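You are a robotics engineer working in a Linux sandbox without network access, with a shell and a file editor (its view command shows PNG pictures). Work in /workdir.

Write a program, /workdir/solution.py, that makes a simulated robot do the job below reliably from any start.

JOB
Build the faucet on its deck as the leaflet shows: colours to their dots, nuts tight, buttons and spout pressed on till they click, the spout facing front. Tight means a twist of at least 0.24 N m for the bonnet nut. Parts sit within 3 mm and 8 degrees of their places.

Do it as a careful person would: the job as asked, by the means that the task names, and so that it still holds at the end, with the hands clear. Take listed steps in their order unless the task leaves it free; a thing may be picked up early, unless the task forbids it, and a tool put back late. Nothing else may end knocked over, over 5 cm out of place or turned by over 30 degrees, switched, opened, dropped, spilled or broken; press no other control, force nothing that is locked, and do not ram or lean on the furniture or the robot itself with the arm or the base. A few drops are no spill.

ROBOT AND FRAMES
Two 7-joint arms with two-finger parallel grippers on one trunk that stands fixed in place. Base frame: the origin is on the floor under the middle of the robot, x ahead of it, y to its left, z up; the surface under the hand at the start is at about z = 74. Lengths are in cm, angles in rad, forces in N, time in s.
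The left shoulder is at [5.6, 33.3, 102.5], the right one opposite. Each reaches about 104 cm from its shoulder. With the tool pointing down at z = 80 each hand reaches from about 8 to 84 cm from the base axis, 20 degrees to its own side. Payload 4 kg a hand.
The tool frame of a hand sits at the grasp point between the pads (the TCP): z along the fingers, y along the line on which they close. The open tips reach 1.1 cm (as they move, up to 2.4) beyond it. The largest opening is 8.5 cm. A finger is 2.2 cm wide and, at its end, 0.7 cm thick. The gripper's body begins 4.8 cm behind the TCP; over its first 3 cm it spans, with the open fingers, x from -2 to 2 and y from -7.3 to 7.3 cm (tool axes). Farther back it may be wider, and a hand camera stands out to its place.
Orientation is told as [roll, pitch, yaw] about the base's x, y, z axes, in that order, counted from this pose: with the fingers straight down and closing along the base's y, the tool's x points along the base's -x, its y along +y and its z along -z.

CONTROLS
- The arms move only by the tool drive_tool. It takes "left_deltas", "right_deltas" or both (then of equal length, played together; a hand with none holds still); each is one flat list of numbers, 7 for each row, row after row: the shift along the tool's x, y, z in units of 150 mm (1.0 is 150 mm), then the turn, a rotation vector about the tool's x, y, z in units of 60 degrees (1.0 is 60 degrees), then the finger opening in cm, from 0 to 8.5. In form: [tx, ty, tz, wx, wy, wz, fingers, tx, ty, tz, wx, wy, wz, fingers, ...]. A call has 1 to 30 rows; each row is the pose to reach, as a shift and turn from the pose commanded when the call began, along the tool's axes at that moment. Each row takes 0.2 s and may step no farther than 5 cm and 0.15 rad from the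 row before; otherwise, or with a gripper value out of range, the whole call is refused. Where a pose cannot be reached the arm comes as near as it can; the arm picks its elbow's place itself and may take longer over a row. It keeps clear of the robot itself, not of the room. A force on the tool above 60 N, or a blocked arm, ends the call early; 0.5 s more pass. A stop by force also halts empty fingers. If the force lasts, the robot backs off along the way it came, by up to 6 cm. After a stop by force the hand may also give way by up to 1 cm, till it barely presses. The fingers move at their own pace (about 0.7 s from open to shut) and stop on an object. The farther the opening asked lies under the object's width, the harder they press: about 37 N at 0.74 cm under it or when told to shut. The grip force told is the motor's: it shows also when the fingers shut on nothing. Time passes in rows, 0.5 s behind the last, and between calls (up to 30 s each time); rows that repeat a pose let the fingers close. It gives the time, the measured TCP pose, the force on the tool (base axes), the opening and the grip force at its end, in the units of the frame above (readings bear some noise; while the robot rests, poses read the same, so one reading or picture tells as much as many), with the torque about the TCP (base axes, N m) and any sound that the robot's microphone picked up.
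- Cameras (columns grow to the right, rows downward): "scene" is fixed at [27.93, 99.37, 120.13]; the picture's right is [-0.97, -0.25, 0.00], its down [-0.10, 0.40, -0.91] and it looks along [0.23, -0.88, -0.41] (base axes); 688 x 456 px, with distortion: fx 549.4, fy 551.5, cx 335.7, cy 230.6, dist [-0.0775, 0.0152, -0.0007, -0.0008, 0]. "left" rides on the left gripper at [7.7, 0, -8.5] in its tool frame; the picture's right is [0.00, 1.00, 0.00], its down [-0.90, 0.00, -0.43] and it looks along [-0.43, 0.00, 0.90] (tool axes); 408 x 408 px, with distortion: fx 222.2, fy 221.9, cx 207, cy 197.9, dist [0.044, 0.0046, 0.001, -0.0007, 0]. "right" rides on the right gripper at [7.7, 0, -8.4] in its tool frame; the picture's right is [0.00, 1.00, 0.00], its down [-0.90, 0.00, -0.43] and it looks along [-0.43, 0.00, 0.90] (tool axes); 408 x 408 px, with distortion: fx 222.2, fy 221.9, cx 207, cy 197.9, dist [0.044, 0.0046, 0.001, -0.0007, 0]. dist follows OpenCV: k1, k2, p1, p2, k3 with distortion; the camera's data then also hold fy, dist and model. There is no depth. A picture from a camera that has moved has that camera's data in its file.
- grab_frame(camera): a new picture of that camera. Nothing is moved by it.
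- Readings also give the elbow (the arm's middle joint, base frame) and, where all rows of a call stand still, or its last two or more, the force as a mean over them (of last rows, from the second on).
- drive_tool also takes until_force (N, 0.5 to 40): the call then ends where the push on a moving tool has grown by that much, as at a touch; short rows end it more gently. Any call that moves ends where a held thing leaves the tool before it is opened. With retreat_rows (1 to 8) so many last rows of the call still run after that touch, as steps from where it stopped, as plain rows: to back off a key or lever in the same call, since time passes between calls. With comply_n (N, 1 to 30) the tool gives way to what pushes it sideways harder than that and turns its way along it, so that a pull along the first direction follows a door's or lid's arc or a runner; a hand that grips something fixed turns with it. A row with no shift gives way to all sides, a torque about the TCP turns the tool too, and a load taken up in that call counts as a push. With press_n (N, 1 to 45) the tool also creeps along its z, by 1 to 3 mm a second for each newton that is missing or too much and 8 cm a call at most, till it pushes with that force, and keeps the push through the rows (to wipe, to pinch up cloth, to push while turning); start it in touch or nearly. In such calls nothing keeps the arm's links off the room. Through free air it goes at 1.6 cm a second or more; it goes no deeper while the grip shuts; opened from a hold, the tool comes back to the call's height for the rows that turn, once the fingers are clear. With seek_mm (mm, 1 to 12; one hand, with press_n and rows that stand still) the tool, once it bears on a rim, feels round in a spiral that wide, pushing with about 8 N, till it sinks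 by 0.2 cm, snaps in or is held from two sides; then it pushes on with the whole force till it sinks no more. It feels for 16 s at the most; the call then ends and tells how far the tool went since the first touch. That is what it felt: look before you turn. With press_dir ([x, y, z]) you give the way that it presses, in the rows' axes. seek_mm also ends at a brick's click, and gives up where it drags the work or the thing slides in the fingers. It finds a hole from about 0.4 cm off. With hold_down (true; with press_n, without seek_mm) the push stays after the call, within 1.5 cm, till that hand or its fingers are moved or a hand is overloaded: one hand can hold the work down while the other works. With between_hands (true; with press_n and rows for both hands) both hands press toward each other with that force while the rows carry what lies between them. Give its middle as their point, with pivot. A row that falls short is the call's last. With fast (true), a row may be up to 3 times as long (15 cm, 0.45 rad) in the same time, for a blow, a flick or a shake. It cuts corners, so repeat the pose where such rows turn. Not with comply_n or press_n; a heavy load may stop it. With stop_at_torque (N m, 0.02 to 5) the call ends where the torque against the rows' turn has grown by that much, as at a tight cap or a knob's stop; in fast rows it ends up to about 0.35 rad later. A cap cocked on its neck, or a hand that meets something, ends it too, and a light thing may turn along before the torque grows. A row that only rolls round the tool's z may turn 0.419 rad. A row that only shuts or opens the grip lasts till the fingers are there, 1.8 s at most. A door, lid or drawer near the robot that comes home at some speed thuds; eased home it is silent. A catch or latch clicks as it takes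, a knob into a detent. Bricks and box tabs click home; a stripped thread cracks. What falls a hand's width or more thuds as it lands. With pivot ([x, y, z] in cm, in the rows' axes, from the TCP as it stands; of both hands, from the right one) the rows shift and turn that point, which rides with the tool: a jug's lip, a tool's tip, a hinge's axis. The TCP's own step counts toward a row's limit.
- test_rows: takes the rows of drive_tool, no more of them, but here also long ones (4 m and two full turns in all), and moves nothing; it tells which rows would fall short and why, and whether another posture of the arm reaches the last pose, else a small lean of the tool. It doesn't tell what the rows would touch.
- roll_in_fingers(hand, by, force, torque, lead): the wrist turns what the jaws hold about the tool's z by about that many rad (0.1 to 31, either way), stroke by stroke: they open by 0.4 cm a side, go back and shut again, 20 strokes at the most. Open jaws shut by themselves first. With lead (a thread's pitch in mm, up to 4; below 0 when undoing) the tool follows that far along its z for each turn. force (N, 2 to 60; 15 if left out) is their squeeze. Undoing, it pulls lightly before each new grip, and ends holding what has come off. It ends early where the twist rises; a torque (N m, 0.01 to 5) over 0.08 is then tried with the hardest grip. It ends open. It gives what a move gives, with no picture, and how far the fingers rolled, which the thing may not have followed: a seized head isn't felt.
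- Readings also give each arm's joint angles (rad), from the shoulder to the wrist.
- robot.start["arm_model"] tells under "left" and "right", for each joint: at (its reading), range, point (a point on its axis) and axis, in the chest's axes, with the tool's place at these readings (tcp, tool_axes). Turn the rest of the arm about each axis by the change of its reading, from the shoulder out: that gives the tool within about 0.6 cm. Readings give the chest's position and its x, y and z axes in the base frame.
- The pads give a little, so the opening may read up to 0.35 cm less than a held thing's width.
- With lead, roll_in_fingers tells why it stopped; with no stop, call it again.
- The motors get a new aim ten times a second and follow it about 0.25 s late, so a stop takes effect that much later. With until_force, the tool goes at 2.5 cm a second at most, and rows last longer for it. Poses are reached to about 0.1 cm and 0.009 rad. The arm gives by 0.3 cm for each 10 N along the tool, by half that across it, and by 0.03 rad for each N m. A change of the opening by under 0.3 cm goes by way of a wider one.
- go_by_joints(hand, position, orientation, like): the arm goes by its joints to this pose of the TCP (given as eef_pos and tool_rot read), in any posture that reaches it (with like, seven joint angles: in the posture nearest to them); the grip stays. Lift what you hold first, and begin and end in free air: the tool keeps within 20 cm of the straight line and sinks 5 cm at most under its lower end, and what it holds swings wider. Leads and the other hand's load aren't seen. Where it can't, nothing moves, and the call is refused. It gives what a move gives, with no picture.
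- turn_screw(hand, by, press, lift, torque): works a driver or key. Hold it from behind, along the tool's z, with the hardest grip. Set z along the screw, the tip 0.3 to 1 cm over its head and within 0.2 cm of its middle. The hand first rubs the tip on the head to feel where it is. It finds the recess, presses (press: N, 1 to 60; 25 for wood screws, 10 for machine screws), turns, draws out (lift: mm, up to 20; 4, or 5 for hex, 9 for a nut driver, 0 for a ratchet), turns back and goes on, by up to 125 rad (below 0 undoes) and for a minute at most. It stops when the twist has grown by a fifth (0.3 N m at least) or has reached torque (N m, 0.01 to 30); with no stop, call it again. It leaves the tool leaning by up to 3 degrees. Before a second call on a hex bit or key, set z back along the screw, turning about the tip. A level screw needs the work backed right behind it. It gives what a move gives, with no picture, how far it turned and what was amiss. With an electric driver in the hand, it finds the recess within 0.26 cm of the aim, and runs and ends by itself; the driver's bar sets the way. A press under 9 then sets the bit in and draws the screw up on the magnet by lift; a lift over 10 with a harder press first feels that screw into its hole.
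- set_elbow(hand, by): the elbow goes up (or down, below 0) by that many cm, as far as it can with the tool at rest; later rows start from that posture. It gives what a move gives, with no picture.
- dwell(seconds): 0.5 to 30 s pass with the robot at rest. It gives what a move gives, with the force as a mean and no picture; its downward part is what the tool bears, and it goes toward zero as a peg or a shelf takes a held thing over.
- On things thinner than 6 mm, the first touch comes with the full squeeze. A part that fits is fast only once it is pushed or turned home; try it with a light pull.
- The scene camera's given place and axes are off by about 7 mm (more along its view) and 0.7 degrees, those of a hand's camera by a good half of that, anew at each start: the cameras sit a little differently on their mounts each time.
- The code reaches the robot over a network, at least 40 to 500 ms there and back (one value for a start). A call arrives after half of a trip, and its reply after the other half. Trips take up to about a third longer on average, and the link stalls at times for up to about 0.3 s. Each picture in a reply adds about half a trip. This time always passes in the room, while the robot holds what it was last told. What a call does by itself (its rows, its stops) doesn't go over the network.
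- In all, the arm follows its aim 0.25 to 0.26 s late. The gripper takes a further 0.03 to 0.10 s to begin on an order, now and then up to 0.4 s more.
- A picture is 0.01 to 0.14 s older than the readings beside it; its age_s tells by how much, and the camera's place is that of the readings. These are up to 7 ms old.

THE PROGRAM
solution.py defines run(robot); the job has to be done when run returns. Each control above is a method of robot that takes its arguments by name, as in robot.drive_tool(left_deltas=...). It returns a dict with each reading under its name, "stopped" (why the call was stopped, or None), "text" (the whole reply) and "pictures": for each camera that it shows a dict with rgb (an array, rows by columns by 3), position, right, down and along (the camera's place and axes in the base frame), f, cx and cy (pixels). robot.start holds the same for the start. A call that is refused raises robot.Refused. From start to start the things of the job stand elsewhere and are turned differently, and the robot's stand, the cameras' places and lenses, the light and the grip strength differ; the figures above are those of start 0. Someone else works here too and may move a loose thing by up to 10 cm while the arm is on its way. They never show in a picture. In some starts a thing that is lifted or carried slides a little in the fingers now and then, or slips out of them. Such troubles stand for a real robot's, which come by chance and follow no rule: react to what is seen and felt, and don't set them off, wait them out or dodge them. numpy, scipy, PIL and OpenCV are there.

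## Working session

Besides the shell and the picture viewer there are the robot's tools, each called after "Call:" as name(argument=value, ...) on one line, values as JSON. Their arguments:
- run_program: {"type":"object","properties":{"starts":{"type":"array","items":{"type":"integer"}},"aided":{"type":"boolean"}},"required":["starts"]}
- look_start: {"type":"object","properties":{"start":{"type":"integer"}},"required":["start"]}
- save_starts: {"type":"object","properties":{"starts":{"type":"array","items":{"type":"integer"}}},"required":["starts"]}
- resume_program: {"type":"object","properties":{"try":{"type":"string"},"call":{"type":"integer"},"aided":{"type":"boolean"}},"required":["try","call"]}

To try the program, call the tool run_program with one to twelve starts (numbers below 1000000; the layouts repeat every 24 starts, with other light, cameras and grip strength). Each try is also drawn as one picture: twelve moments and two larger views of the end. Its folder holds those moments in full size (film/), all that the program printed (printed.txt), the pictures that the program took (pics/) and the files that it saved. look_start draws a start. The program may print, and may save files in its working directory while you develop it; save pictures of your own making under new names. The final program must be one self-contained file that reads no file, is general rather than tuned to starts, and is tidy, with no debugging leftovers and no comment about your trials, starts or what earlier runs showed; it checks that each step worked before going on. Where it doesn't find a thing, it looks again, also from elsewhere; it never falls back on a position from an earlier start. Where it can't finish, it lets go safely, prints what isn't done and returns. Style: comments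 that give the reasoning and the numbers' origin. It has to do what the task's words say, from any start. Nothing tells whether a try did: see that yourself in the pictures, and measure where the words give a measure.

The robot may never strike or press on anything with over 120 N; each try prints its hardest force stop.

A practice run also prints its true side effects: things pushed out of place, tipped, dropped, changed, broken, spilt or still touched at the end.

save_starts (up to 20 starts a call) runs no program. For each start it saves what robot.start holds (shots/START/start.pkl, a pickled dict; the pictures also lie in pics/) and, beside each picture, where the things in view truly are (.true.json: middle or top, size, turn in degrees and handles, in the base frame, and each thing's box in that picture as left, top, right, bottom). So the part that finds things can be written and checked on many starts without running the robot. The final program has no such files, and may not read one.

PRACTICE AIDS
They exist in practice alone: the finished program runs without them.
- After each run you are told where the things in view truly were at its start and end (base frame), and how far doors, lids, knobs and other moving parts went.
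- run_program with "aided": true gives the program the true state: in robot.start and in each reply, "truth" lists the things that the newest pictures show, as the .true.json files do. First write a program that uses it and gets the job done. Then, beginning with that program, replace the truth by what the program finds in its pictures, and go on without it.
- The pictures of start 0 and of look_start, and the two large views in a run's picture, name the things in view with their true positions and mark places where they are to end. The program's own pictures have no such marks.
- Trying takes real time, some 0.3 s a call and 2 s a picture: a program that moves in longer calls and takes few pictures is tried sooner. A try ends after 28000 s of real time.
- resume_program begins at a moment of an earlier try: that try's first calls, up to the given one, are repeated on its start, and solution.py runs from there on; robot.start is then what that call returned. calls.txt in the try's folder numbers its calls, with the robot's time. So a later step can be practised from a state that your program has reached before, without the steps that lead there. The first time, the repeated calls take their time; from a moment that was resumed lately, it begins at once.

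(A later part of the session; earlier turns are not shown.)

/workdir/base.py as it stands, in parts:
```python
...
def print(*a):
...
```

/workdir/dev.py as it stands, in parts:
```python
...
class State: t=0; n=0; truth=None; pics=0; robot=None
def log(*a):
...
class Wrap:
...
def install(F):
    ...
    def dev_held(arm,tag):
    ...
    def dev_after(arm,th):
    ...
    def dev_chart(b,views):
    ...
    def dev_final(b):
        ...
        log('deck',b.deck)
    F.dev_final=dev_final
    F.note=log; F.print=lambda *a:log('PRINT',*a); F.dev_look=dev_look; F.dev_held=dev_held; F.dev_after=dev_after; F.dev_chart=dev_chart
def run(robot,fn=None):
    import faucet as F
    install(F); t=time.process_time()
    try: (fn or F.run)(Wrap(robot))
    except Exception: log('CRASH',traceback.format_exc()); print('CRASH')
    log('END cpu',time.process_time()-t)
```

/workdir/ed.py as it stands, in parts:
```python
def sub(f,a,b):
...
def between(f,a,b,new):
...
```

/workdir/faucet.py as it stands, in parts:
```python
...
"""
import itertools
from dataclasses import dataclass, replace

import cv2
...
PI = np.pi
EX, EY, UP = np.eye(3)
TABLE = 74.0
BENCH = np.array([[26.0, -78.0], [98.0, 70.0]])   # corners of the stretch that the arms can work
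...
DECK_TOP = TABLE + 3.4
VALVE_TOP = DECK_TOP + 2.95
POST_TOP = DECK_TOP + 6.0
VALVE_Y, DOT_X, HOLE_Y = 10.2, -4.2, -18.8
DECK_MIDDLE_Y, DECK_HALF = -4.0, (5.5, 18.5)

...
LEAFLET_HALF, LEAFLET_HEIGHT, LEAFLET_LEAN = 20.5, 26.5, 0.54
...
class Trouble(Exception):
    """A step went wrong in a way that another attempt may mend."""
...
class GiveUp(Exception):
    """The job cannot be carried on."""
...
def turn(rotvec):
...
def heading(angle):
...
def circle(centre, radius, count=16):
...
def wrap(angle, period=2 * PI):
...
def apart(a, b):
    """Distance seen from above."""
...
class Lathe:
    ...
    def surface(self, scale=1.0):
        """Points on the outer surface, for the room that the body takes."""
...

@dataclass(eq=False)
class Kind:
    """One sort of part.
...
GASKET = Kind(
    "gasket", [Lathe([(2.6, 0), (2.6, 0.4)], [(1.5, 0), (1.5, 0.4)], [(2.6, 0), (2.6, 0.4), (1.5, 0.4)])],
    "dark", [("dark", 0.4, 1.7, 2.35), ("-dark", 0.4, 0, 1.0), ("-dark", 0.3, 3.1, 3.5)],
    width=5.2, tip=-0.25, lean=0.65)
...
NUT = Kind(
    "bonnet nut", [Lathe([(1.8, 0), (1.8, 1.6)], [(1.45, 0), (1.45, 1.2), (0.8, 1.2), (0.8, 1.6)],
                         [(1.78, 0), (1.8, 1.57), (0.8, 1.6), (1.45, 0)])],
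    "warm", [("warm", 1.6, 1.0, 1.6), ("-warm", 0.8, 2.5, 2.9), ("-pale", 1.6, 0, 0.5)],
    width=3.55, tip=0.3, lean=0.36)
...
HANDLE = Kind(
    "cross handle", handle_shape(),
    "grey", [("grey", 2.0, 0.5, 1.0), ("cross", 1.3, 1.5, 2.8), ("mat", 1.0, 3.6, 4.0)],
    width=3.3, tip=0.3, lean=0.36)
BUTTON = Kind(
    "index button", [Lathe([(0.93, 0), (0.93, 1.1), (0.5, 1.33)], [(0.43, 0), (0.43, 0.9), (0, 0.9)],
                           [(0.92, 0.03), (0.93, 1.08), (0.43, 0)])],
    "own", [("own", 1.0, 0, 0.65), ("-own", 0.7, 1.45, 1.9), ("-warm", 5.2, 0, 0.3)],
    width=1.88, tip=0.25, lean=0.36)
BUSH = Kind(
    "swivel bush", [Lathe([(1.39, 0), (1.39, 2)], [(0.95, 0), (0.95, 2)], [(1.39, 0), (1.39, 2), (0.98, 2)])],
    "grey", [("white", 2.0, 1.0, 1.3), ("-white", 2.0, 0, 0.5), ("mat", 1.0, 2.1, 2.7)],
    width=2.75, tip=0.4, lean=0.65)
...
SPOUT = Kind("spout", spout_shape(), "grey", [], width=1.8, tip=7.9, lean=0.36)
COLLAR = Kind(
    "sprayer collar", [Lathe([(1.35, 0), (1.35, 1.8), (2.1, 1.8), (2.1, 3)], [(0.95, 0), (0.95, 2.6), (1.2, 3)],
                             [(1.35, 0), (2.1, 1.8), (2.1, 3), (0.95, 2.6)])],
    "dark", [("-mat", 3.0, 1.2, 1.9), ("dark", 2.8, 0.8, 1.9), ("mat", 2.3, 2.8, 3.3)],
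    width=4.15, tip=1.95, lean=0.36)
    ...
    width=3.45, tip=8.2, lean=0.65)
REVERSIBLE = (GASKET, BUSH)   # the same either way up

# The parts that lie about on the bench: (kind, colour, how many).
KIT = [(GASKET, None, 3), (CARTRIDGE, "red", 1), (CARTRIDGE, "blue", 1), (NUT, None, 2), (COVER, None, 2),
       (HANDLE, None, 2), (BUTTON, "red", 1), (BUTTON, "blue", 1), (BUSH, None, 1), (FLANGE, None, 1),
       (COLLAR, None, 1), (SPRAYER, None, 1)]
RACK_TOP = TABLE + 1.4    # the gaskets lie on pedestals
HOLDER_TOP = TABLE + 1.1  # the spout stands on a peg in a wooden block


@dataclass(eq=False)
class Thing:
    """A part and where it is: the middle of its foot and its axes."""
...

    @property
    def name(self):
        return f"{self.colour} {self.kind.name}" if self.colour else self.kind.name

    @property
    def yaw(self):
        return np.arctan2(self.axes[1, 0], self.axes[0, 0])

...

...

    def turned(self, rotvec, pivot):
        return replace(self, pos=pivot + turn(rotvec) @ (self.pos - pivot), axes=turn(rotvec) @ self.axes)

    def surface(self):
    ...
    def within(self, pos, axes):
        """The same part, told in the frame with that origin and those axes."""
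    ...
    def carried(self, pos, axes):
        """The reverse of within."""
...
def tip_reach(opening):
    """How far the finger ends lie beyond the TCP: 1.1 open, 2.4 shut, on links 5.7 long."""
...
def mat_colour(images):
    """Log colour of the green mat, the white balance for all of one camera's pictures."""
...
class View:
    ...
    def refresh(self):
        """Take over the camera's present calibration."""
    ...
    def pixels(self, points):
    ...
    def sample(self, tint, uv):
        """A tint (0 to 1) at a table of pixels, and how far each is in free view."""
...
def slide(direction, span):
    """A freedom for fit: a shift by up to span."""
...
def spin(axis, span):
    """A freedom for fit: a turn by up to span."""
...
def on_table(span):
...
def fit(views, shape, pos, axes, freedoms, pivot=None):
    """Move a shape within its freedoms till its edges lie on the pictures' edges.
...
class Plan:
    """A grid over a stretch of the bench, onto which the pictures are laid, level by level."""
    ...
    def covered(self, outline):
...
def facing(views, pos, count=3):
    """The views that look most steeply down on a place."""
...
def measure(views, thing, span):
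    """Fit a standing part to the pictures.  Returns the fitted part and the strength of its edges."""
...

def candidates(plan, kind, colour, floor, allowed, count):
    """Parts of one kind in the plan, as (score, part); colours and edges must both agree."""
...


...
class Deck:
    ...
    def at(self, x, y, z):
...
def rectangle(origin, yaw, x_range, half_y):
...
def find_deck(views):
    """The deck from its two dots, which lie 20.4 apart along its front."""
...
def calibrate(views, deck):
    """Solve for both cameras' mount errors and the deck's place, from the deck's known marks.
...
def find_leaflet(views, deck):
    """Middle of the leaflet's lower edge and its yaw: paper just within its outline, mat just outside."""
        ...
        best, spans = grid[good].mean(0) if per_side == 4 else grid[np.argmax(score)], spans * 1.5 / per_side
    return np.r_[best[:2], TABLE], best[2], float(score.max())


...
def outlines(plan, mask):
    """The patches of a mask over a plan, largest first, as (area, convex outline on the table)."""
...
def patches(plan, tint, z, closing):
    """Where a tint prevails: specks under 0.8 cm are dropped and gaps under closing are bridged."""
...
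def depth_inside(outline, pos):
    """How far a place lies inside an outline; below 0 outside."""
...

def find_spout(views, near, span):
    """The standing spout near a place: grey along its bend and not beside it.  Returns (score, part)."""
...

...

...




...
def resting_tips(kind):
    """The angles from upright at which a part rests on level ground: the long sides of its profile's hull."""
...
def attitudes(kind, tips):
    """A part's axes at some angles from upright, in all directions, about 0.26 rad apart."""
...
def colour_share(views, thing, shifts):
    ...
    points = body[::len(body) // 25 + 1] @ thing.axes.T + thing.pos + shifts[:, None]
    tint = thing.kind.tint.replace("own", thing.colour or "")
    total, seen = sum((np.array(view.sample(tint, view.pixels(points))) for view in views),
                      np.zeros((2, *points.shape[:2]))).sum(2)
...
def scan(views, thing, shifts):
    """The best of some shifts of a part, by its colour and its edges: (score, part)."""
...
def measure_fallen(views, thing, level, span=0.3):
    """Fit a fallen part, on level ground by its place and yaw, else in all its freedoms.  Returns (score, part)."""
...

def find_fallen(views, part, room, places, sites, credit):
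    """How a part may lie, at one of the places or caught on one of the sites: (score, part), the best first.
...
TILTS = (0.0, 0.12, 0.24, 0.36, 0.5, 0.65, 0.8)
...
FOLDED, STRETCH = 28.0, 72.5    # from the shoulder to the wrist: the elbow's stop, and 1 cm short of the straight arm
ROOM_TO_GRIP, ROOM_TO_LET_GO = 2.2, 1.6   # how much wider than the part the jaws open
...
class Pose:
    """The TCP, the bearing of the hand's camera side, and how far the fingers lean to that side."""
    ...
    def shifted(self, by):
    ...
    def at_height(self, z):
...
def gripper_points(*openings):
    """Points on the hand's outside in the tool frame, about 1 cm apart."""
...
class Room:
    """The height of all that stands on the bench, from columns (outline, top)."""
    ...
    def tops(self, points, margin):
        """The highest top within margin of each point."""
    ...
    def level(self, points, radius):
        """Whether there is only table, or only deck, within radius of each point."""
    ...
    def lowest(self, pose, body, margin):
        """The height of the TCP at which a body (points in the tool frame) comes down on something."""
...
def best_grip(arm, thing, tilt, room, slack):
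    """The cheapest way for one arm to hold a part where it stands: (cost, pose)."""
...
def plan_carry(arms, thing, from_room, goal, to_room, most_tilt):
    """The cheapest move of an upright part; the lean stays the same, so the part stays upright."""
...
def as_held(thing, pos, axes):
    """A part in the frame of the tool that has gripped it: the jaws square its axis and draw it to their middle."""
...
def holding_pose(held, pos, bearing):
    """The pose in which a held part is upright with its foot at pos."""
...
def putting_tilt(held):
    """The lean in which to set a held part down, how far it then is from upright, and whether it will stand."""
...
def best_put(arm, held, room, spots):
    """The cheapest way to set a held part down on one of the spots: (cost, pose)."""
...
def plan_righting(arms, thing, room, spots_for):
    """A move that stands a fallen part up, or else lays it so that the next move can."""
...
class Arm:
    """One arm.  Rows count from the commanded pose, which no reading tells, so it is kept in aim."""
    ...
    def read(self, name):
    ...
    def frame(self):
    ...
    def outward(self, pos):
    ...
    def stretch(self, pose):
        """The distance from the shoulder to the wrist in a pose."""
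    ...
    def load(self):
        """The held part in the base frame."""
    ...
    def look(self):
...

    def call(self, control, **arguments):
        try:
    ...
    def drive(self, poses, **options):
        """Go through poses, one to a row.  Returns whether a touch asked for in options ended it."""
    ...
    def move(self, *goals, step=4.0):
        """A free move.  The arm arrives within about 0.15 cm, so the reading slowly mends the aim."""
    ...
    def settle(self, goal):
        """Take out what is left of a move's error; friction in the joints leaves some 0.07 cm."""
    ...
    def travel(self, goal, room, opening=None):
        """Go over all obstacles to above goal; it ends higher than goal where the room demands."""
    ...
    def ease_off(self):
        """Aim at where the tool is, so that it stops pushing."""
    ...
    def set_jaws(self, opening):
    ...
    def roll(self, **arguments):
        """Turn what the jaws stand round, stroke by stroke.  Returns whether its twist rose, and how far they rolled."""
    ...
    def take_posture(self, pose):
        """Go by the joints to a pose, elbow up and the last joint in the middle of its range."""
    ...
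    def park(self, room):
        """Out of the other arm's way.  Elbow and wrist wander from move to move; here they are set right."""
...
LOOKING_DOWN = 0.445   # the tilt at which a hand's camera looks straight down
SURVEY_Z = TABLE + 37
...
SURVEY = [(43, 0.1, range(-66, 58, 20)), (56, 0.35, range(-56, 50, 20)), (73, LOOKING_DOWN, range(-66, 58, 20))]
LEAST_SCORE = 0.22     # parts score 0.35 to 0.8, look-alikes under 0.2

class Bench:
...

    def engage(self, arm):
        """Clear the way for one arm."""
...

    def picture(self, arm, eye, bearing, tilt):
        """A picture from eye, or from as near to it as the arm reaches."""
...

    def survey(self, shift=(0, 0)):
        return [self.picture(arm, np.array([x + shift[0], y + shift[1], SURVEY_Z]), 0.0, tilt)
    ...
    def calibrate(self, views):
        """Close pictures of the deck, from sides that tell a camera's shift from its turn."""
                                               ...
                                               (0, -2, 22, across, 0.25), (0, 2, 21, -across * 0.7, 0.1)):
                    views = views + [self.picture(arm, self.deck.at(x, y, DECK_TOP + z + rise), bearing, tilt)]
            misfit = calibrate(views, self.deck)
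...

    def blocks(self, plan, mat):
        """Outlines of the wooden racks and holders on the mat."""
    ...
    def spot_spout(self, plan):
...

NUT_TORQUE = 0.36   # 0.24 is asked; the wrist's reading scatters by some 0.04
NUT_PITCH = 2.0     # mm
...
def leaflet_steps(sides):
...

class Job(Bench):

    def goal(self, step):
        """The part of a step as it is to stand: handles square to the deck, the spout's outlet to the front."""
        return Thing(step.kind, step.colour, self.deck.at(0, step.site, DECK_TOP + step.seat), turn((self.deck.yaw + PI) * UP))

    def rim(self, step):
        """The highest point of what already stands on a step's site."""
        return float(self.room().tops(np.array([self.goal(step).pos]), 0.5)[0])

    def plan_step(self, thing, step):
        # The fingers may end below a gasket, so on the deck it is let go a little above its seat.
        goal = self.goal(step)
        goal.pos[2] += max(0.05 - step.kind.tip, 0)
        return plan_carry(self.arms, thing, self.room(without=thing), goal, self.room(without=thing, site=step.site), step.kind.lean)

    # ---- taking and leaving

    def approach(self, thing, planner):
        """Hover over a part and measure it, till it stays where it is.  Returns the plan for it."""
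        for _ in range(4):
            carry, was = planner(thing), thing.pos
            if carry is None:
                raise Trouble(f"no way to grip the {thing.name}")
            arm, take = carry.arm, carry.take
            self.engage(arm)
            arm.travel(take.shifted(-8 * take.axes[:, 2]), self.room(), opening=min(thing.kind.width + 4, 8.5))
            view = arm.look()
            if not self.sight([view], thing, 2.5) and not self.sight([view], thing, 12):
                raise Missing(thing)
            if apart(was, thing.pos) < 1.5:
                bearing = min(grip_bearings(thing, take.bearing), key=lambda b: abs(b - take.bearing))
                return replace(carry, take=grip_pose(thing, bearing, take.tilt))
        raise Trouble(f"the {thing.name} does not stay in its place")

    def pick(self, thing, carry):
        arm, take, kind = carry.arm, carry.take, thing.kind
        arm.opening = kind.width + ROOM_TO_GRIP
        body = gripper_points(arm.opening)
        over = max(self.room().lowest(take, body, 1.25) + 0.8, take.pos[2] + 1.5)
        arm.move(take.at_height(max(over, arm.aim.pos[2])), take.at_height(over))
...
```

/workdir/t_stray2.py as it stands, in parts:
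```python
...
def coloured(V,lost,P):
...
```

```bash
cd /workdir && python3 - <<'EOF'
from ed import *
# ---- finder for fallen parts: colour prefilter per tile, and the attitude in which it was last held
between('src/d_find2.py','def find_fallen(',None,'''def coloured(views, part, spots):
    """Whether a part's colour shows round each of some spots on the ground."""
    rings = np.vstack([circle(z * UP, r, 6) for r, z in ((0.3, 0.8), (0.8 * min(part.kind.radius, 2.6), 0.6), (1.0, 2.0))])
    total, seen = sum((np.array(view.sample(part.tint, view.pixels(spots[:, None] + rings))) for view in views),
                      np.zeros((2, len(spots), len(rings)))).sum(2)
    return total > 0.2 * np.maximum(seen, len(rings))


def resting_places(room, kind, spots, axes, overhang):
    """A part's middle over those spots where it would stay: it touches on every side of its middle."""
    cloud = (kind.surface[::len(kind.surface) // 90 + 1] - kind.middle) @ axes.T
    under, beside = (room.tops((spots[:, None] + cloud).reshape(-1, 3), margin).reshape(len(spots), -1) - cloud[:, 2]
                     for margin in (0, 0.5))
    z = under.max(1)
    stays = ((beside > z[:, None] - 0.3) @ (cloud @ circle(0 * UP, 1, 8).T > -overhang)).all(1)
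    middles = np.c_[spots[:, :2], z][stays]
    # The room's columns stand higher than the round and sloping things in them.
    return np.vstack([middles, middles[~room.level(middles, kind.radius)] - 0.7 * UP])


def find_fallen(views, part, room, places, sites, credit):
    """How a part may lie, on one of the places or caught on one of the sites, as (score, part).

    credit(part) weighs what is found by how likely it is beforehand.
    """
    kind, offers = part.kind, []

    def offer(near, axes, middles, rests):
        if len(near) > 1 and len(middles):
            score, thing = scan(near, replace(part, pos=-axes @ kind.middle, axes=axes), middles)
            offers.append((score * credit(thing) * (1.1 if rests else 1), thing, rests))

    leaning = np.arange(*{HANDLE: (1, 4), SPOUT: (5, 8)}.get(kind, (1, 12))) * PI / 12
    tiles = np.floor(places[:, :2] / 6)
    for tile in np.unique(tiles, axis=0):
        spots = places[(tiles == tile).all(1)]
        near = facing(views, spots.mean(0))
        spots = spots[coloured(near, part, spots)]
        uneven = spots[~room.level(spots, kind.reach)]
        for axes in attitudes(kind, resting_tips(kind)) if len(spots) else []:
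            offer(near, axes, resting_places(room, kind, spots, axes, 1.3), True)
        for axes in attitudes(kind, leaning) if len(uneven) else []:
            offer(near, axes, resting_places(room, kind, uneven, axes, 0.3), False)
    caught = np.array(list(itertools.product(*2 * [np.arange(-1.2, 1.3, 0.3)], np.arange(0, 7, 0.5))))
    for site in sites:
        for axes in [part.axes] + ([] if kind is SPOUT else attitudes(kind, np.r_[0, leaning[:5]])):
            offer(facing(views, site), axes, site + axes @ kind.middle + caught, False)
    found = []
    for _, thing, rests in sorted(offers, key=lambda o: -o[0])[:20]:
        on_level = rests and room.level(thing.middle[None], 0.5)[0]
        score, thing = measure_fallen(facing(views, thing.middle, 4), thing, on_level)
        found.append((score * credit(thing) * (1 if on_level else 0.92), thing))
    return found


def regauge(view, thing):
    """The held part as it sits in the jaws if it has slid down or swung about the pads, else None."""
    across, pads = view.tool_axes[:, 1], view.tool_pos + (tip_reach(view.opening) - 0.7) * view.tool_axes[:, 2]
    fits = []
    for sag, swing in itertools.product(np.arange(0, 2.6, 0.5), (0, -0.2, 0.2, -0.4, 0.4)):
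        guess = replace(thing, pos=thing.pos - sag * UP).turned(swing * across, pads)
        fits.append(fit([view], thing.kind.shape, guess.pos, guess.axes, [slide(UP, 0.25), spin(across, 0.1)], pads))
    pos, axes, quality = max(fits, key=lambda found: found[2])
    # Among thirty guesses one fits a little better by chance.
    return replace(thing, pos=pos, axes=axes) if quality > fits[0][2] + 0.08 else None
''')
sub('src/d_find2.py','''    tint = thing.kind.tint.replace("own", thing.colour or "")
    total, seen = sum((np.array(view.sample(tint, view.pixels(points))) for view in views),''','''    total, seen = sum((np.array(view.sample(thing.tint, view.pixels(points))) for view in views),''')
sub('src/b_shapes.py','''    @property
    def yaw(self):''','''    @property
    def tint(self):
        return self.colour or self.kind.tint

    @property
    def yaw(self):''')
sub('src/b_shapes.py','''    def turned(self, rotvec, pivot):''','''    @property
    def upright(self):
        return self.lean < 0.12

    def turned(self, rotvec, pivot):''')

# ---- bench
between('src/g_bench.py','LEAST_SCORE =','    def engage(self','''LEAST_SCORE = 0.22   # colour times edge strength: a part scores over 0.3, a look-alike under 0.2
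SURE_SCORE = 0.4     # with any attitude allowed, a look-alike can score nearly this


class Bench:
    """What is known of the bench, and the looking that keeps it up to date."""

    def __init__(self, robot):
        self.arms = [Arm(robot, hand) for hand in ("left", "right")]
        self.deck = self.leaflet = self.mat = None
        self.fixtures = []    # columns of the racks and holders
        self.pedestals = []   # where the gaskets lay at first
        self.peg = None       # and where the spout stood
        self.loose, self.mounted = [], []
        self.mirages = []     # where the jaws closed on nothing

    # ---- the room

    def room(self, without=None, site=None):
        """The obstacles; but for one loose part, and for what stands on one site of the deck."""
        if self.mat is None:
            return Room([], HOLDER_TOP + SPOUT.height)
        columns = [(self.deck.outline(), DECK_TOP)] + self.fixtures
        columns += [(circle(self.deck.at(0, y, 0), 1.4), top)
                    for y, top in ((VALVE_Y, VALVE_TOP), (0, POST_TOP), (-VALVE_Y, VALVE_TOP)) if y != site]
        columns += [(circle(pos, 1.5), RACK_TOP + 0.8) for pos in self.pedestals
                    if without is None or apart(pos, without.pos) > 1.5]
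        for thing in self.loose + self.mounted:
            if thing is not without and (site is None or self.site_under(thing) != site):
                columns += thing.columns()
        foot, yaw = self.leaflet
        for z in np.arange(0, LEAFLET_HEIGHT, 0.5):
            columns.append((rectangle(foot, yaw, (z * LEAFLET_LEAN, 18), LEAFLET_HALF), TABLE + z + 0.5))
        return Room(columns)

    def site_under(self, thing):
        return next((y for y in SITES if apart(thing.pos, self.deck.at(0, y, 0)) < 1.5), None)

    def room_round(self, thing):
        """The obstacles to gripping a loose part."""
        return self.room(without=thing, site=self.site_under(thing))

''')
sub('src/a_head.py','DECK_MIDDLE_Y, DECK_HALF','SITES = (VALVE_Y, 0, -VALVE_Y, HOLE_Y)\nDECK_MIDDLE_Y, DECK_HALF')
between('src/g_bench.py','    def picture(self','    def survey(self','''    def picture(self, arm, eye, bearing=0.0, tilt=LOOKING_DOWN):
        """A picture from eye, or from as near to it as the arm gets."""
        pose, room = Pose(np.zeros(3), bearing, tilt), self.room()
        pose = pose.shifted(eye - pose.axes @ arm.camera.mount_pos)
        while arm.stretch(pose) > STRETCH - 2:
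            pose = pose.shifted(-heading(arm.outward(pose.pos)))
        self.engage(arm)
        with suppress(Trouble):
            arm.travel(pose, room, opening=0)
            low = max(pose.pos[2], room.lowest(pose, gripper_points(0), 2.0) + 1.5)
            if low < arm.aim.pos[2] - 2:
                arm.lower(low, 4, 0.5)
        return arm.look()

    def look_round(self, pos, height):
        """Four pictures from round a place; the fingers hide the near side of each, so they lie toward the robot."""
        return [self.picture(self.nearer_arm(pos), np.r_[pos[:2] + height * np.array(offset), TABLE + height])
                for offset in ((-0.26, -0.26), (0.07, -0.26), (0.07, 0.26), (-0.26, 0.26))]

    def nearer_arm(self, pos):
        return min(self.arms, key=lambda arm: apart(arm.shoulder, pos))

    # ---- the first look

    def explore(self):
        for arm in self.arms:
            arm.take_posture(arm.rest)
        views = self.survey()
        for arm in self.arms:
            arm.camera.mat = mat_colour([view.rgb for view in views if view.camera is arm.camera])
        for view in views:
            view.refresh()
        self.deck = find_deck(views)
        if self.deck is None:
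            views += self.survey(shift=(-6, -8))
            self.deck = find_deck(views)
        if self.deck is None:
            raise GiveUp("the deck was not found")
        # With the cameras as they come, all is known to a cm, which is enough to go near the deck.
        plan = Plan(views, *BENCH)
        holders = sorted((outline.mean(0) for outline in blocks(plan)), key=lambda pos: -apart(pos, self.deck.pos))
        spout_views = self.spot_spout(holders[:4], -5) or self.spot_spout(holders, 1)
        if not spout_views:
            raise GiveUp("the spout was not found")
        self.chart(plan)
        self.calibrate(views)
        for view in spout_views:
            view.refresh()
        self.loose = [measure(spout_views, self.loose[0], 1.0)[0]]
        self.peg = self.loose[0].pos
        self.chart(plan)
        if not self.take_stock(plan):
            self.take_stock(Plan(views + self.survey(shift=(-6, -8)), *BENCH))
        self.note_fixtures(plan)
        dev_chart(self, views)  # DEV

''')
between('src/g_bench.py','    def blocks(self, plan, mat):',None,'''    def spot_spout(self, holders, ahead):
        """Find the spout on one of some blocks.  Its arch shows well only from the side.  Returns the pictures."""
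        for middle in holders:
            views = [self.picture(self.nearer_arm(middle), np.r_[middle[:2] + (ahead, y), SURVEY_Z]) for y in (-9, 9)]
            score, spout = find_spout(views, middle, 5.4)
            note("spout", middle, score, spout and (spout.pos, spout.yaw, spout.axes[:, 2]))  # DEV
            if score > 0.12:   # chrome mirrors the mat, so even the spout scores low
                self.loose.append(spout)
                return views
        return []

    def chart(self, plan):
        self.mat, self.leaflet = mat_outline(plan), find_leaflet(plan.views, self.deck)

    def open_ground(self, plan):
        """Where a part can stand: on the mat, 2 cm within its edge, but not under the deck or the leaflet."""
        mat = cv2.erode(plan.covered(self.mat).astype(np.uint8), np.ones((21, 21), np.uint8), borderValue=0) > 0
        return mat & ~plan.covered(self.deck.outline()) & ~plan.covered(rectangle(*self.leaflet, (0, 18), LEAFLET_HALF))

    def take_stock(self, plan):
        """Find the parts of the kit; the best matches claim their places first.  Returns whether all are there."""
        ground, wanted, offers = self.open_ground(plan), {}, []
        for kind, colour, count in KIT:
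            wanted[kind, colour] = count
            offers += candidates(plan, kind, colour, RACK_TOP if kind is GASKET else TABLE, ground, count + 6)
        self.loose = [thing for thing in self.loose if thing.kind is SPOUT]
        for score, thing in sorted(offers, key=lambda offer: -offer[0]):
            clash = any(apart(thing.pos, other.pos) < 0.8 * (thing.kind.radius + other.kind.radius)
                        for other in self.loose if other.kind is not SPOUT)
            if score > LEAST_SCORE and wanted[thing.kind, thing.colour] and not clash:
                wanted[thing.kind, thing.colour] -= 1
                self.loose.append(thing)
                note("stock", thing.name, round(score, 2), thing.pos, round(thing.yaw, 2))  # DEV
            elif score > 0.15:  # DEV
                note("  rejected", thing.name, round(score, 2), thing.pos)  # DEV
        note("missing", [(k.name, c, n) for (k, c), n in wanted.items() if n])  # DEV
        return not any(wanted.values())

    def note_fixtures(self, plan):
        self.pedestals = [thing.pos for thing in self.loose if thing.kind is GASKET]
        self.fixtures = [(circle(self.peg, 0.6), PEG_TOP)]
        for outline in blocks(plan):
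            middle = outline.mean(0)
            if any(apart(middle, pos) < 7 for pos in self.pedestals):
                self.fixtures.append((outline, TABLE + 0.6))   # the board under the gaskets
            elif all(apart(middle, thing.pos) > 1.5 for thing in self.loose if thing.kind is not SPOUT):
                self.fixtures.append((outline, TABLE + 2.4))   # a holder, with its pegs

    # ---- finding a part again

    def standing_near(self, views, thing, floor, span):
        """Upright parts of one sort within span of a thing, other than those known to be elsewhere: (score, part)."""
        plan = Plan(views, np.maximum(thing.pos[:2] - span - 4, BENCH[0]), np.minimum(thing.pos[:2] + span + 4, BENCH[1] + 4))
        ground = self.open_ground(plan) & (np.hypot(plan.x - thing.pos[0], plan.y - thing.pos[1]) < span)
        return [(score, found) for score, found in candidates(plan, thing.kind, thing.colour, floor, ground, 5)
                if all(apart(found.pos, other.pos) > 2 for other in self.loose if other is not thing)]

    def sight(self, view, thing):
        """Measure a part anew in one close picture: where it was, else within the 10 cm that it may have been moved."""
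        def by_colours(span):
            offers = self.standing_near([view], thing, thing.pos[2], span) if thing.upright and thing.kind.zones else []
            score, found = max(offers, key=lambda offer: offer[0], default=(0, None))
            note("sight", thing.name, span, round(score, 2), found and found.pos - thing.pos)  # DEV
            return found if score > LEAST_SCORE else None

        found = by_colours(2.5) or by_edges(view, thing) or by_colours(12)
        if found is None:
            raise Trouble(f"the {thing.name} is not where it was", thing)
        if thing.kind is not SPOUT:   # it is seen end-on here, so its place cannot be bettered
            thing.pos, thing.axes = found.pos, found.axes

    def likeliest(self, views, part, span):
        """The likeliest way for a part to lie within span of its last place: (score, part)."""
        def credit(thing):
            grey_on_grey = thing.tint == "grey" and depth_inside(self.deck.outline(), thing.middle) > -1
            known = any(np.linalg.norm(thing.middle - other.middle) < 1 for other in self.loose + self.mounted
                        if other.kind is thing.kind or other in self.loose)
            return ((0 if known else 1) * (0.75 if grey_on_grey else 1) * (0.9 if thing.lean > 2.3 else 1)
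                    * 0.7 ** sum(np.linalg.norm(thing.middle - place) < 1 for place in self.mirages))

        room, plan = self.room(), Plan(views, *BENCH)
        near = plan.covered(self.mat) & (np.hypot(plan.x - part.middle[0], plan.y - part.middle[1]) < span)
        places = np.c_[plan.x[near], plan.y[near]]
        places = np.c_[places, room.tops(places, 0)]
        sites = [self.deck.at(0, y, DECK_TOP + min(0, y == HOLE_Y and -1.8)) for y in SITES]
        offers = find_fallen(views, part, room, places[places[:, 2] < DECK_TOP + 0.6],
                             [site for site in sites if apart(site, part.middle) < span + 2], credit)
        if part.kind.zones:
            offers += [(score * credit(found), found) for score, found in self.standing_near(views, part, TABLE, span + 1)]
        note("likeliest", part.name, span, [(round(s, 2), t.middle, round(t.lean, 2)) for s, t in sorted(offers, key=lambda o: -o[0])[:4]])  # DEV
        return max(offers, key=lambda offer: offer[0], default=(0.0, part))

    def search(self, part):
        """Find a part that has gone astray: round its last place first, then over the whole bench, twice."""
        if part.kind is SPOUT and apart(part.pos, self.peg) < 3 and self.spot_spout([self.peg], -5):
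            return self.loose[-1]
        views = self.look_round(part.middle, 27)
        score, found = self.likeliest(views, part, 12)
        for enough, shift in ((SURE_SCORE, (0, 0)), (LEAST_SCORE, (-6, -8))):
            if score < enough:
                views += self.survey(shift)
                score, found = self.likeliest(views, part, 160)
        if score < LEAST_SCORE / 2:
            raise GiveUp(f"the {part.name} was not found")
        self.loose.append(found)   # so that the close look keeps clear of it
        views = self.look_round(found.middle, 16 + found.middle[2] - TABLE)
        self.loose.remove(found)
        self.loose.append(self.likeliest(views, found, 2)[1])
        dev_found(self.loose[-1])  # DEV
        return self.loose[-1]
''')
sub('src/a_head.py','import itertools\n','import itertools\nfrom contextlib import suppress\n')
sub('src/b_shapes.py','''HOLDER_TOP = TABLE + 1.1  # the spout stands on a peg in a wooden block
''','''HOLDER_TOP = TABLE + 1.1  # the spout stands on a peg in a wooden block
PEG_TOP = HOLDER_TOP + 3.5
''')
sub('src/d_find.py','return np.r_[best[:2], TABLE], best[2], float(score.max())','return np.r_[best[:2], TABLE], best[2]')
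sub('src/d_find.py','''def find_spout(views''','''def mat_outline(plan):
    return outlines(plan, patches(plan, "mat", TABLE, 1.0))[0][1]


def blocks(plan):
    """Outlines of the wooden racks and holders on the mat."""
    mat = mat_outline(plan)
    return [outline for area, outline in outlines(plan, patches(plan, "wood", TABLE + 1.3, 1.0))
            if area > 10 and depth_inside(mat, outline.mean(0)) > 0]


def find_spout(views''')
sub('src/g_bench.py','''        holders = sorted((outline.mean(0) for outline in blocks(plan)), key=lambda pos: -apart(pos, self.deck.pos))
''','''        holders = [(outline.min(0) + outline.max(0)) / 2 for outline in blocks(plan)]
        holders.sort(key=lambda pos: -apart(pos, self.deck.pos))
''')
sub('src/d_find.py','''def candidates(plan''','''def by_edges(view, thing):
    """A part measured anew by its edges alone, if they show within 0.4 cm of where it should be; else None."""
    twist = [spin(UP, 0.1)] if thing.kind is HANDLE or not thing.upright else []
    pos, axes, quality = fit([view], thing.kind.shape, thing.pos, thing.axes, on_table(0.6) + twist, thing.middle)
    found = replace(thing, pos=pos, axes=axes)
    note("edges", thing.name, round(quality, 2), found.middle - thing.middle)  # DEV
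    # Bare mat gives edges of under 0.2.
    return found if quality > 0.25 and apart(found.middle, thing.middle) < (0.7 if thing.kind is SPOUT else 0.4) else None


def candidates(plan''')

# ---- job
between('src/h_job.py','NUT_TORQUE =','@dataclass(eq=False)\nclass Step','''ATTEMPTS = 10      # for one step; a part that has fallen on its head takes three
NUT_TWIST = 0.24   # N m, as the job asks
NUT_PITCH = 2.0    # mm
NUT_TRAVEL = 6 * PI   # the thread has three turns
NUT_TIGHT = 2.2    # height of the tight nut over the deck
# Where to try a part that bears on a rim: the clearances are 0.06 cm and more, the errors up to 0.25.
PECKS = np.vstack([circle(0 * UP, 0.12, 6), circle(0 * UP, 0.22, 10)])


''')
between('src/h_job.py','class Job(Bench):',None,'''class Job(Bench):

    def goal(self, step):
        """The part of a step as it is to stand: handles square to the deck, the spout's outlet to the front."""
        pos = self.deck.at(0, step.site, DECK_TOP + step.seat)
        return Thing(step.kind, step.colour, pos, turn((self.deck.yaw + PI) * UP))

    def plan_step(self, thing, step):
        return plan_carry(self.arms, thing, self.room_round(thing), self.goal(step),
                          self.room(without=thing, site=step.site), step.kind.lean)

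    def choose(self, step):
        """The part that is easiest to bring to a step's place; one that was not seen is looked for from there."""
        def cost(thing):
            plan = self.plan_step(thing, step)
            return plan.cost + 0.01 * apart(thing.pos, goal.pos) if plan else np.inf

        goal = self.goal(step)
        return min((t for t in self.loose if (t.kind, t.colour) == (step.kind, step.colour)), key=cost, default=goal)

    # ---- taking and leaving

    def approach(self, thing, planner):
        """Bring the open jaws just over a part, measuring it on the way: it may be moved meanwhile."""
        for attempt in range(4):
            carry, was = planner(thing), replace(thing)
            if carry is None:
                raise Trouble(f"there is no way to grip the {thing.name}")
            arm, take = carry.arm, carry.take
            note("plan", thing.name, thing.pos, arm.hand, round(carry.cost, 2), take, carry.put)  # DEV
            self.engage(arm)
            back = take.axes[:, 2] if thing.upright else -UP
            arm.travel(take.shifted(-8 * back), self.room(), opening=min(thing.kind.width + 4, 8.5))
            self.sight(arm.look(), thing)
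            if apart(was.pos, thing.pos) > 1.5:
                continue
            twist = wrap(Rotation.from_matrix(thing.axes @ was.axes.T).as_rotvec()[2], PI / 2) * (thing.kind is HANDLE or not thing.upright)
            take = Pose(thing.middle + turn(twist * UP) @ (take.pos - was.middle), take.bearing + twist, take.tilt)
            arm.opening = thing.kind.width + ROOM_TO_GRIP
            over = max(self.room().lowest(take, gripper_points(arm.opening), 1.25) + 0.8, take.pos[2] + 1.5)
            arm.move(take.at_height(max(over, arm.aim.pos[2])), take.at_height(over))
            # The fingers hide much of it here, so a doubt counts only twice.
            if attempt > 1 or by_edges(arm.look(), thing):
                return replace(carry, take=take)
        raise Trouble(f"the {thing.name} does not stay in its place")

    def pick(self, thing, planner):
        """Grip a loose part as planner(part) would.  Returns the plan."""
        carry = self.approach(thing, planner)
        arm, take, kind = carry.arm, carry.take, thing.kind
        if arm.lower(take.pos[2], 4, 0.5) and arm.pose().pos[2] > take.pos[2] + 0.4:
            raise Trouble(f"the fingers met something on their way to the {thing.name}")
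        arm.settle(take)
        arm.set_jaws(carry.width - 1.5)   # twice as far under its width as the full squeeze needs
        width = arm.read("width")
        note("grip", thing.name, width, arm.read("gripper_force"), arm.pose().pos - take.pos, round(take.bearing, 2), take.tilt)  # DEV
        if abs(width - carry.width) > (0.3 if thing.upright else 1.3) or arm.read("gripper_force") < 5 or width < 0.3:
            arm.set_jaws(kind.width + ROOM_TO_GRIP)
            self.mirages.append(thing.middle)
            raise Trouble(f"the jaws did not close on the {thing.name}")
        if width < carry.width - 0.6:
            arm.set_jaws(width - 1.5)
        if kind is HANDLE and thing.upright:
            thing.axes = turn((arm.pose().bearing + PI / 4) * UP)   # the jaws square it to themselves
        arm.held = as_held(thing, *arm.frame())
        self.loose.remove(thing)
        dev_held(arm, "gripped")  # DEV
        if thing.pos[2] > TABLE + 1:
            arm.move(arm.aim.shifted((4 if kind is SPOUT else 1.5) * UP), step=0.7)   # gently off its peg
        return carry

    def let_go(self, arm):
        """Open without pushing, and rise clear of the part.  Returns the part."""
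        thing = arm.load()
        arm.ease_off()
        arm.held = None
        arm.set_jaws(thing.kind.width + ROOM_TO_LET_GO)
        clear = thing.surface()[:, 2].max() + 1.0 + tip_reach(arm.opening)
        with suppress(Trouble):   # at full stretch the arm may fall short; the next move rises first in any case
            arm.move(arm.aim.at_height(max(clear, arm.aim.pos[2] + 6)), step=2.0)
        return thing

    def free_spots(self, thing, toward):
        """Bare places on the mat for a part, the least out of its way first."""
        spots = np.array([(x, y, TABLE) for x in np.arange(36, 76, 3.0) for y in np.arange(-54, 55, 3.0)])
        spots = spots[self.room(without=thing).tops(spots, max(5.0, np.ceil(thing.kind.reach))) < TABLE + 0.1]
        spots = [spot for spot in spots if depth_inside(self.mat, spot) > 7]
        return sorted(spots, key=lambda spot: apart(spot, thing.pos) + apart(spot, toward))

    def spots_for(self, thing, held):
        """Where to leave a part that is held so: the spout can stand only on its peg."""
        return [self.peg] if thing.kind is SPOUT and putting_tilt(held)[2] else self.free_spots(thing, self.deck.pos)

    def set_down(self, arm, pose):
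        """Leave the held part where it is in that pose, or lower.  Returns it; it is not yet counted as loose."""
        there = arm.held.carried(pose.pos, pose.axes)
        if there.kind is SPOUT and there.upright:
            self.insert(arm, replace(there, pos=self.peg), pose.bearing)
        else:
            arm.travel(pose, self.room())
            arm.lower(pose.pos[2] - 2.0, 3, 0.25)
        return self.let_go(arm)

    def put_aside(self, arm):
        """Set down a part that could not be set in."""
        arm.move(arm.aim.shifted(3 * UP), step=0.7)
        self.check_hold(arm)
        pose = best_put(arm, arm.held, self.room(), self.spots_for(arm.load(), arm.held))[1]
        if pose is None:
            raise GiveUp(f"there is no place to leave the {arm.held.name}")
        return self.set_down(arm, pose)

    def bring_nearer(self, thing, step):
        """Set a part down where an arm can take it on to its place."""
        def planner(part):
            return plan_carry(self.arms, part, self.room_round(part), there, self.room(without=part), TILTS[-1])

        for spot in self.free_spots(thing, self.goal(step).pos) if thing.kind is not SPOUT else []:
            there = replace(thing, pos=spot)
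            if planner(thing) and self.plan_step(there, step):
                carry = self.pick(thing, planner)
                thing = self.set_down(carry.arm, holding_pose(carry.arm.held, spot, carry.put.bearing))
                self.loose.append(replace(thing, pos=np.r_[thing.pos[:2], TABLE], axes=turn(thing.yaw * UP)))
                return self.loose[-1]
        raise Trouble(f"the {thing.name} cannot be reached")

    def stand_up(self, thing):
        """Stand a fallen part up, or turn it half way there."""
        carry = self.pick(thing, lambda part: plan_righting(
            self.arms, part, self.room_round(part), lambda held: self.spots_for(part, held)))
        arm = carry.arm
        pose = best_put(arm, arm.held, self.room(), self.spots_for(arm.load(), arm.held))[1]
        thing = self.set_down(arm, pose or carry.put)
        arm.park(self.room())
        return thing

    # ---- setting in

    def check_hold(self, arm):
        """Look whether the held part has moved in the jaws, and take that in.  Returns whether it has."""
        moved = regauge(arm.look(), arm.load())
        note("regauge", moved and (moved.pos - arm.load().pos, moved.lean))  # DEV
        if moved:
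            arm.held = moved.within(*arm.frame())
        return moved is not None

    def line_up(self, arm, goal, bearing):
        """Bring the held part upright over what stands on its place.  Returns the pose in which it is seated."""
        if goal.kind is SPOUT:
            bearing += wrap(goal.yaw - arm.held.carried(goal.pos, holding_pose(arm.held, goal.pos, bearing).axes).yaw)
        seated = holding_pose(arm.held, goal.pos, bearing)
        above = seated.shifted((self.room().tops(goal.pos[None], 0.5)[0] + 0.7 - goal.pos[2]) * UP)
        arm.travel(above, self.room())
        if not arm.lower(above.pos[2], 4, 0.5):
            arm.settle(above)
        return seated

    def insert(self, arm, goal, bearing):
        """Lower the held part to its seat.  Where it bears too early, look at the hold, then feel for the way on."""
        seated = self.line_up(arm, goal, bearing)
        dev_held(arm, "above")  # DEV
        # The collar is held by its rim; the sideways drag of the spiral would swing it over.
        seeks, pecks = 0 if goal.kind is COLLAR else 2, list(PECKS)
        was, force, looked = np.inf, 4, False
        for _ in range(30):
            # A chamfer's sideways push ends the call too, but leaves the hand nearer the middle.
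            arm.lower(min(seated.pos[2], arm.aim.pos[2]) - 2.0, force, 0.3)
            high, force = arm.load().pos[2] - goal.pos[2], 7
            note("insert", goal.name, round(high, 2), arm.load().pos[:2] - goal.pos[:2], arm.heard)  # DEV
            if high < 0.45 or (goal.kind in SNAPS and arm.clicked()):
                return
            if high < was - 0.1:
                was = high
            elif not looked:
                looked = True
                if self.check_hold(arm) and not arm.load().upright:
                    arm.move(arm.aim.shifted(2 * UP), step=0.7)
                    seated, was = self.line_up(arm, goal, bearing), np.inf
            elif seeks:
                arm.drive([arm.aim], press_n=8, seek_mm=4, press_dir=(-UP @ arm.aim.axes).tolist())
                arm.aim, seeks = arm.pose(), seeks - 1
            elif pecks:
                lifted = arm.aim.shifted(0.3 * UP)
                arm.drive([lifted] + 3 * [seated.shifted(pecks.pop(0)).at_height(lifted.pos[2])])
                force = 3
            else:
                break
        raise Trouble(f"the {goal.name} did not go on")

    def press_home(self, arm, goal):
        """Press the held part down, harder each time, till it clicks."""
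        for force in (10, 20, 30):
            if not arm.clicked():
                arm.lower(arm.aim.pos[2] - 0.03 * force - 0.6, force, 0.15)   # the arm gives 0.03 cm for each N
                arm.ease_off()
                note("press", force, arm.load().pos - goal.pos, arm.heard)  # DEV
        # One that bears 30 N at the depth of its seat has clicked before.
        if not arm.clicked() and arm.load().pos[2] > goal.pos[2]:
            raise Trouble(f"the {goal.name} did not click")

    def mount(self, thing, step):
        goal = self.goal(step)
        # A part that slipped out over its place may have fallen right home.
        if step.kind in SNAPS + (HANDLE,) or apart(thing.pos, goal.pos) > 0.4 or thing.pos[2] > goal.pos[2] + 0.4:
            carry = self.pick(thing, lambda part: self.plan_step(part, step))
            arm = carry.arm
            arm.heard = ""
            self.insert(arm, goal, carry.put.bearing)
            if step.kind in SNAPS:
                self.press_home(arm, goal)
            self.let_go(arm)
            dev_after(arm, goal)  # DEV
            if fit([arm.look()], goal.kind.shape, goal.pos, goal.axes, on_table(0.4))[2] < 0.2:
                raise Trouble(f"the {goal.name} does not show in its place", goal)
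        else:
            self.loose.remove(thing)
        self.mounted.append(goal)

    def place(self, step):
        """Get the part of one step to its seat, whatever befalls it on the way."""
        thing = self.choose(step)
        for attempt in range(ATTEMPTS):
            try:
                for arm in self.arms:
                    thing = self.put_aside(arm) if arm.held else thing
                if thing not in self.loose:
                    thing = self.search(thing)
                if not thing.upright:
                    thing = self.stand_up(thing)
                elif self.plan_step(thing, step) is None:
                    thing = self.bring_nearer(thing, step)
                else:
                    return self.mount(thing, step)
            except Trouble as trouble:
                print(f"{step}: {trouble}")
                for arm in self.arms:
                    arm.balked.append(arm.goal)
                if thing in self.loose and (trouble.astray or attempt):   # a second failure calls for a closer look
                    self.loose.remove(thing)
                thing = trouble.astray or thing
        raise GiveUp(f"{ATTEMPTS} attempts at the {step} failed")

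    # ---- the nuts

    def twist(self, arm, pose):
        """Turn the nut on with the hardest grip, a little at a time.  Returns the twist that it bore."""
        arm.move(pose)
        arm.settle(pose)
        idle, twists = arm.read("torque")[2], [0.0]
        arm.set_jaws(0)
        # The twist peaks each time the pads slip over one of its twelve corners, 0.52 rad apart.
        while len(twists) <= 16 and max(twists) < 1.9 * NUT_TWIST:
            arm.drive([replace(arm.aim, bearing=arm.aim.bearing - by) for by in (0.025, 0.05)])
            twists.append(arm.read("torque")[2] - idle)
        arm.set_jaws(NUT.width + ROOM_TO_LET_GO)
        note("twist", np.array(twists))  # DEV
        return sorted(twists)[-2]   # the readings chatter, so one alone does not count

    def tighten(self, nut, step):
        """Run the nut down its thread, then prove the twist by the wrist's own reading."""
        rolled = 0.0
        for _ in range(4):
            try:
                room = self.room(site=step.site)
                _, pose, arm = min(((*best_grip(arm, nut, 0.0, room, ROOM_TO_GRIP), arm) for arm in self.arms),
                                   key=lambda option: option[0])
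                if pose is None:
                    break
                self.engage(arm)
                arm.travel(pose, self.room(), opening=NUT.width + ROOM_TO_GRIP)
                arm.lower(pose.pos[2], 4, 0.5)
                arm.settle(pose)
                # One call rolls some 16 rad.  A stop long before the thread's end is only a rough spot.
                for _ in range(4):
                    stopped, angle = arm.roll(by=25, lead=NUT_PITCH, torque=0.8 * NUT_TWIST)
                    rolled += angle
                    note("roll", rolled, stopped, arm.aim.pos - pose.pos, arm.heard)  # DEV
                    if rolled > NUT_TRAVEL + (-1.3 if stopped else 2):
                        break
                was, nut.pos[2] = nut.pos[2], DECK_TOP + NUT_TIGHT
                lower = max(nut.pos[2] - was, -0.35)   # the fingers have to stay over the gasket
                tight = self.twist(arm, replace(pose.shifted(lower * UP), bearing=pose.bearing + 0.4)) >= NUT_TWIST
                arm.move(arm.aim.shifted(8 * UP), step=2.0)
                if tight:
                    return
            except Trouble as trouble:
                print(f"{step}: {trouble}")
        raise GiveUp(f"the {step} did not come tight")

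    # ---- all of it

    def withdraw(self):
        """Leave what is still held on the mat, and take the hands away."""
        for arm in self.arms:
            with suppress(Trouble, GiveUp):
                if arm.held:
                    self.loose.append(self.put_aside(arm))
            with suppress(Trouble):
                if arm.held:   # no place was found for it: it is left on whatever lies under it
                    arm.lower(TABLE, 3, 0.5)
                    self.let_go(arm)
                arm.park(self.room())

    def build(self):
        left = ["everything"]
        try:
            self.explore()
            left = leaflet_steps(self.deck.sides)
            while left:
                self.mirages.clear()
                for arm in self.arms:
                    arm.balked.clear()
                self.place(left[0])
                if left[0].kind is NUT:
                    self.tighten(self.mounted[-1], left[0])
                left.pop(0)
            print("The faucet is built.")
        except (GiveUp, Trouble) as reason:
            print(f"Stopped: {reason}.  Not done: {', '.join(map(str, left))}.")
        finally:
            self.withdraw()
        dev_final(self)  # DEV


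def run(robot):
    Job(robot).build()
''')
sub('src/b_shapes.py','REVERSIBLE = (GASKET, BUSH)   # the same either way up\n','REVERSIBLE = (GASKET, BUSH)   # the same either way up\nSNAPS = (BUTTON, SPOUT)       # pressed on till they click\n')
sub('src/f_arm.py','    def call(self, control','''    def clicked(self):
        return "snap" in self.heard or "click" in self.heard

    def call(self, control''')
sub('dev.py',"    F.dev_final=dev_final\n","""    F.dev_final=dev_final
    def dev_found(th):
        T=[t for t in State.truth or [] if th.kind.name in t['name'] and (th.colour or '') in t['name']]
        T=sorted(T,key=lambda t:F.apart(t['centre'],th.middle))[:1]
        log('!found',th.name,th.middle,'lean %d'%np.degrees(th.lean),'true',[(np.array(t['centre'])-th.middle,t['tilt']) for t in T])
    F.dev_found=dev_found
""")
EOF
sed -i 's/self.deck.at(x, y, DECK_TOP + z + rise), bearing, tilt)/self.deck.at(x, y, DECK_TOP + z + rise), bearing, tilt)/' src/g_bench.py; sh build.sh; python3 -c "import faucet"; python3 -m pyflakes faucet.py 2>&1 | grep -v "note\|dev_" | head; grep -h "press\|insert.*button\|insert spout at" runs/015_start3[24]/log.txt | grep -v "drive" | cut -c1-130
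```

```text
python3.13: No module named pyflakes
 495.6 #190 insert red index button at the left valve True 0.66 [ 0.03 -0.02] 
 497.5 #191 insert red index button at the left valve True 0.01 [ 0.01 -0.06] snap
 805.1 #291 insert blue index button at the right valve True 0.76 [-0.01  0.04] 
 806.6 #292 insert blue index button at the right valve True 0.66 [ 0.08 -0.07] 
 812.5 #294 insert blue index button at the right valve True 0.0 [-0.07 -0.02] snap
 902.1 #342 insert spout at the middle post True 2.9 [ 0.07 -0.06] 
 903.4 #343 insert spout at the middle post True 2.89 [ 0.12 -0.05] 
 913.9 #345 insert spout at the middle post True 0.13 [-0.38 -0.04] 
 917.1 #347 press 10 [58.52 -6.46 79.86] snap
 518.4 #198 insert red index button at the left valve True 0.06 [ 0.01 -0.01] snap
 812.1 #296 insert blue index button at the right valve True 0.05 [-0.05  0.08] snap
 914.6 #350 insert spout at the middle post True 2.72 [-0.05  0.04] 
 918.1 #351 insert spout at the middle post True -0.29 [ 0.11 -0.01] snap
```

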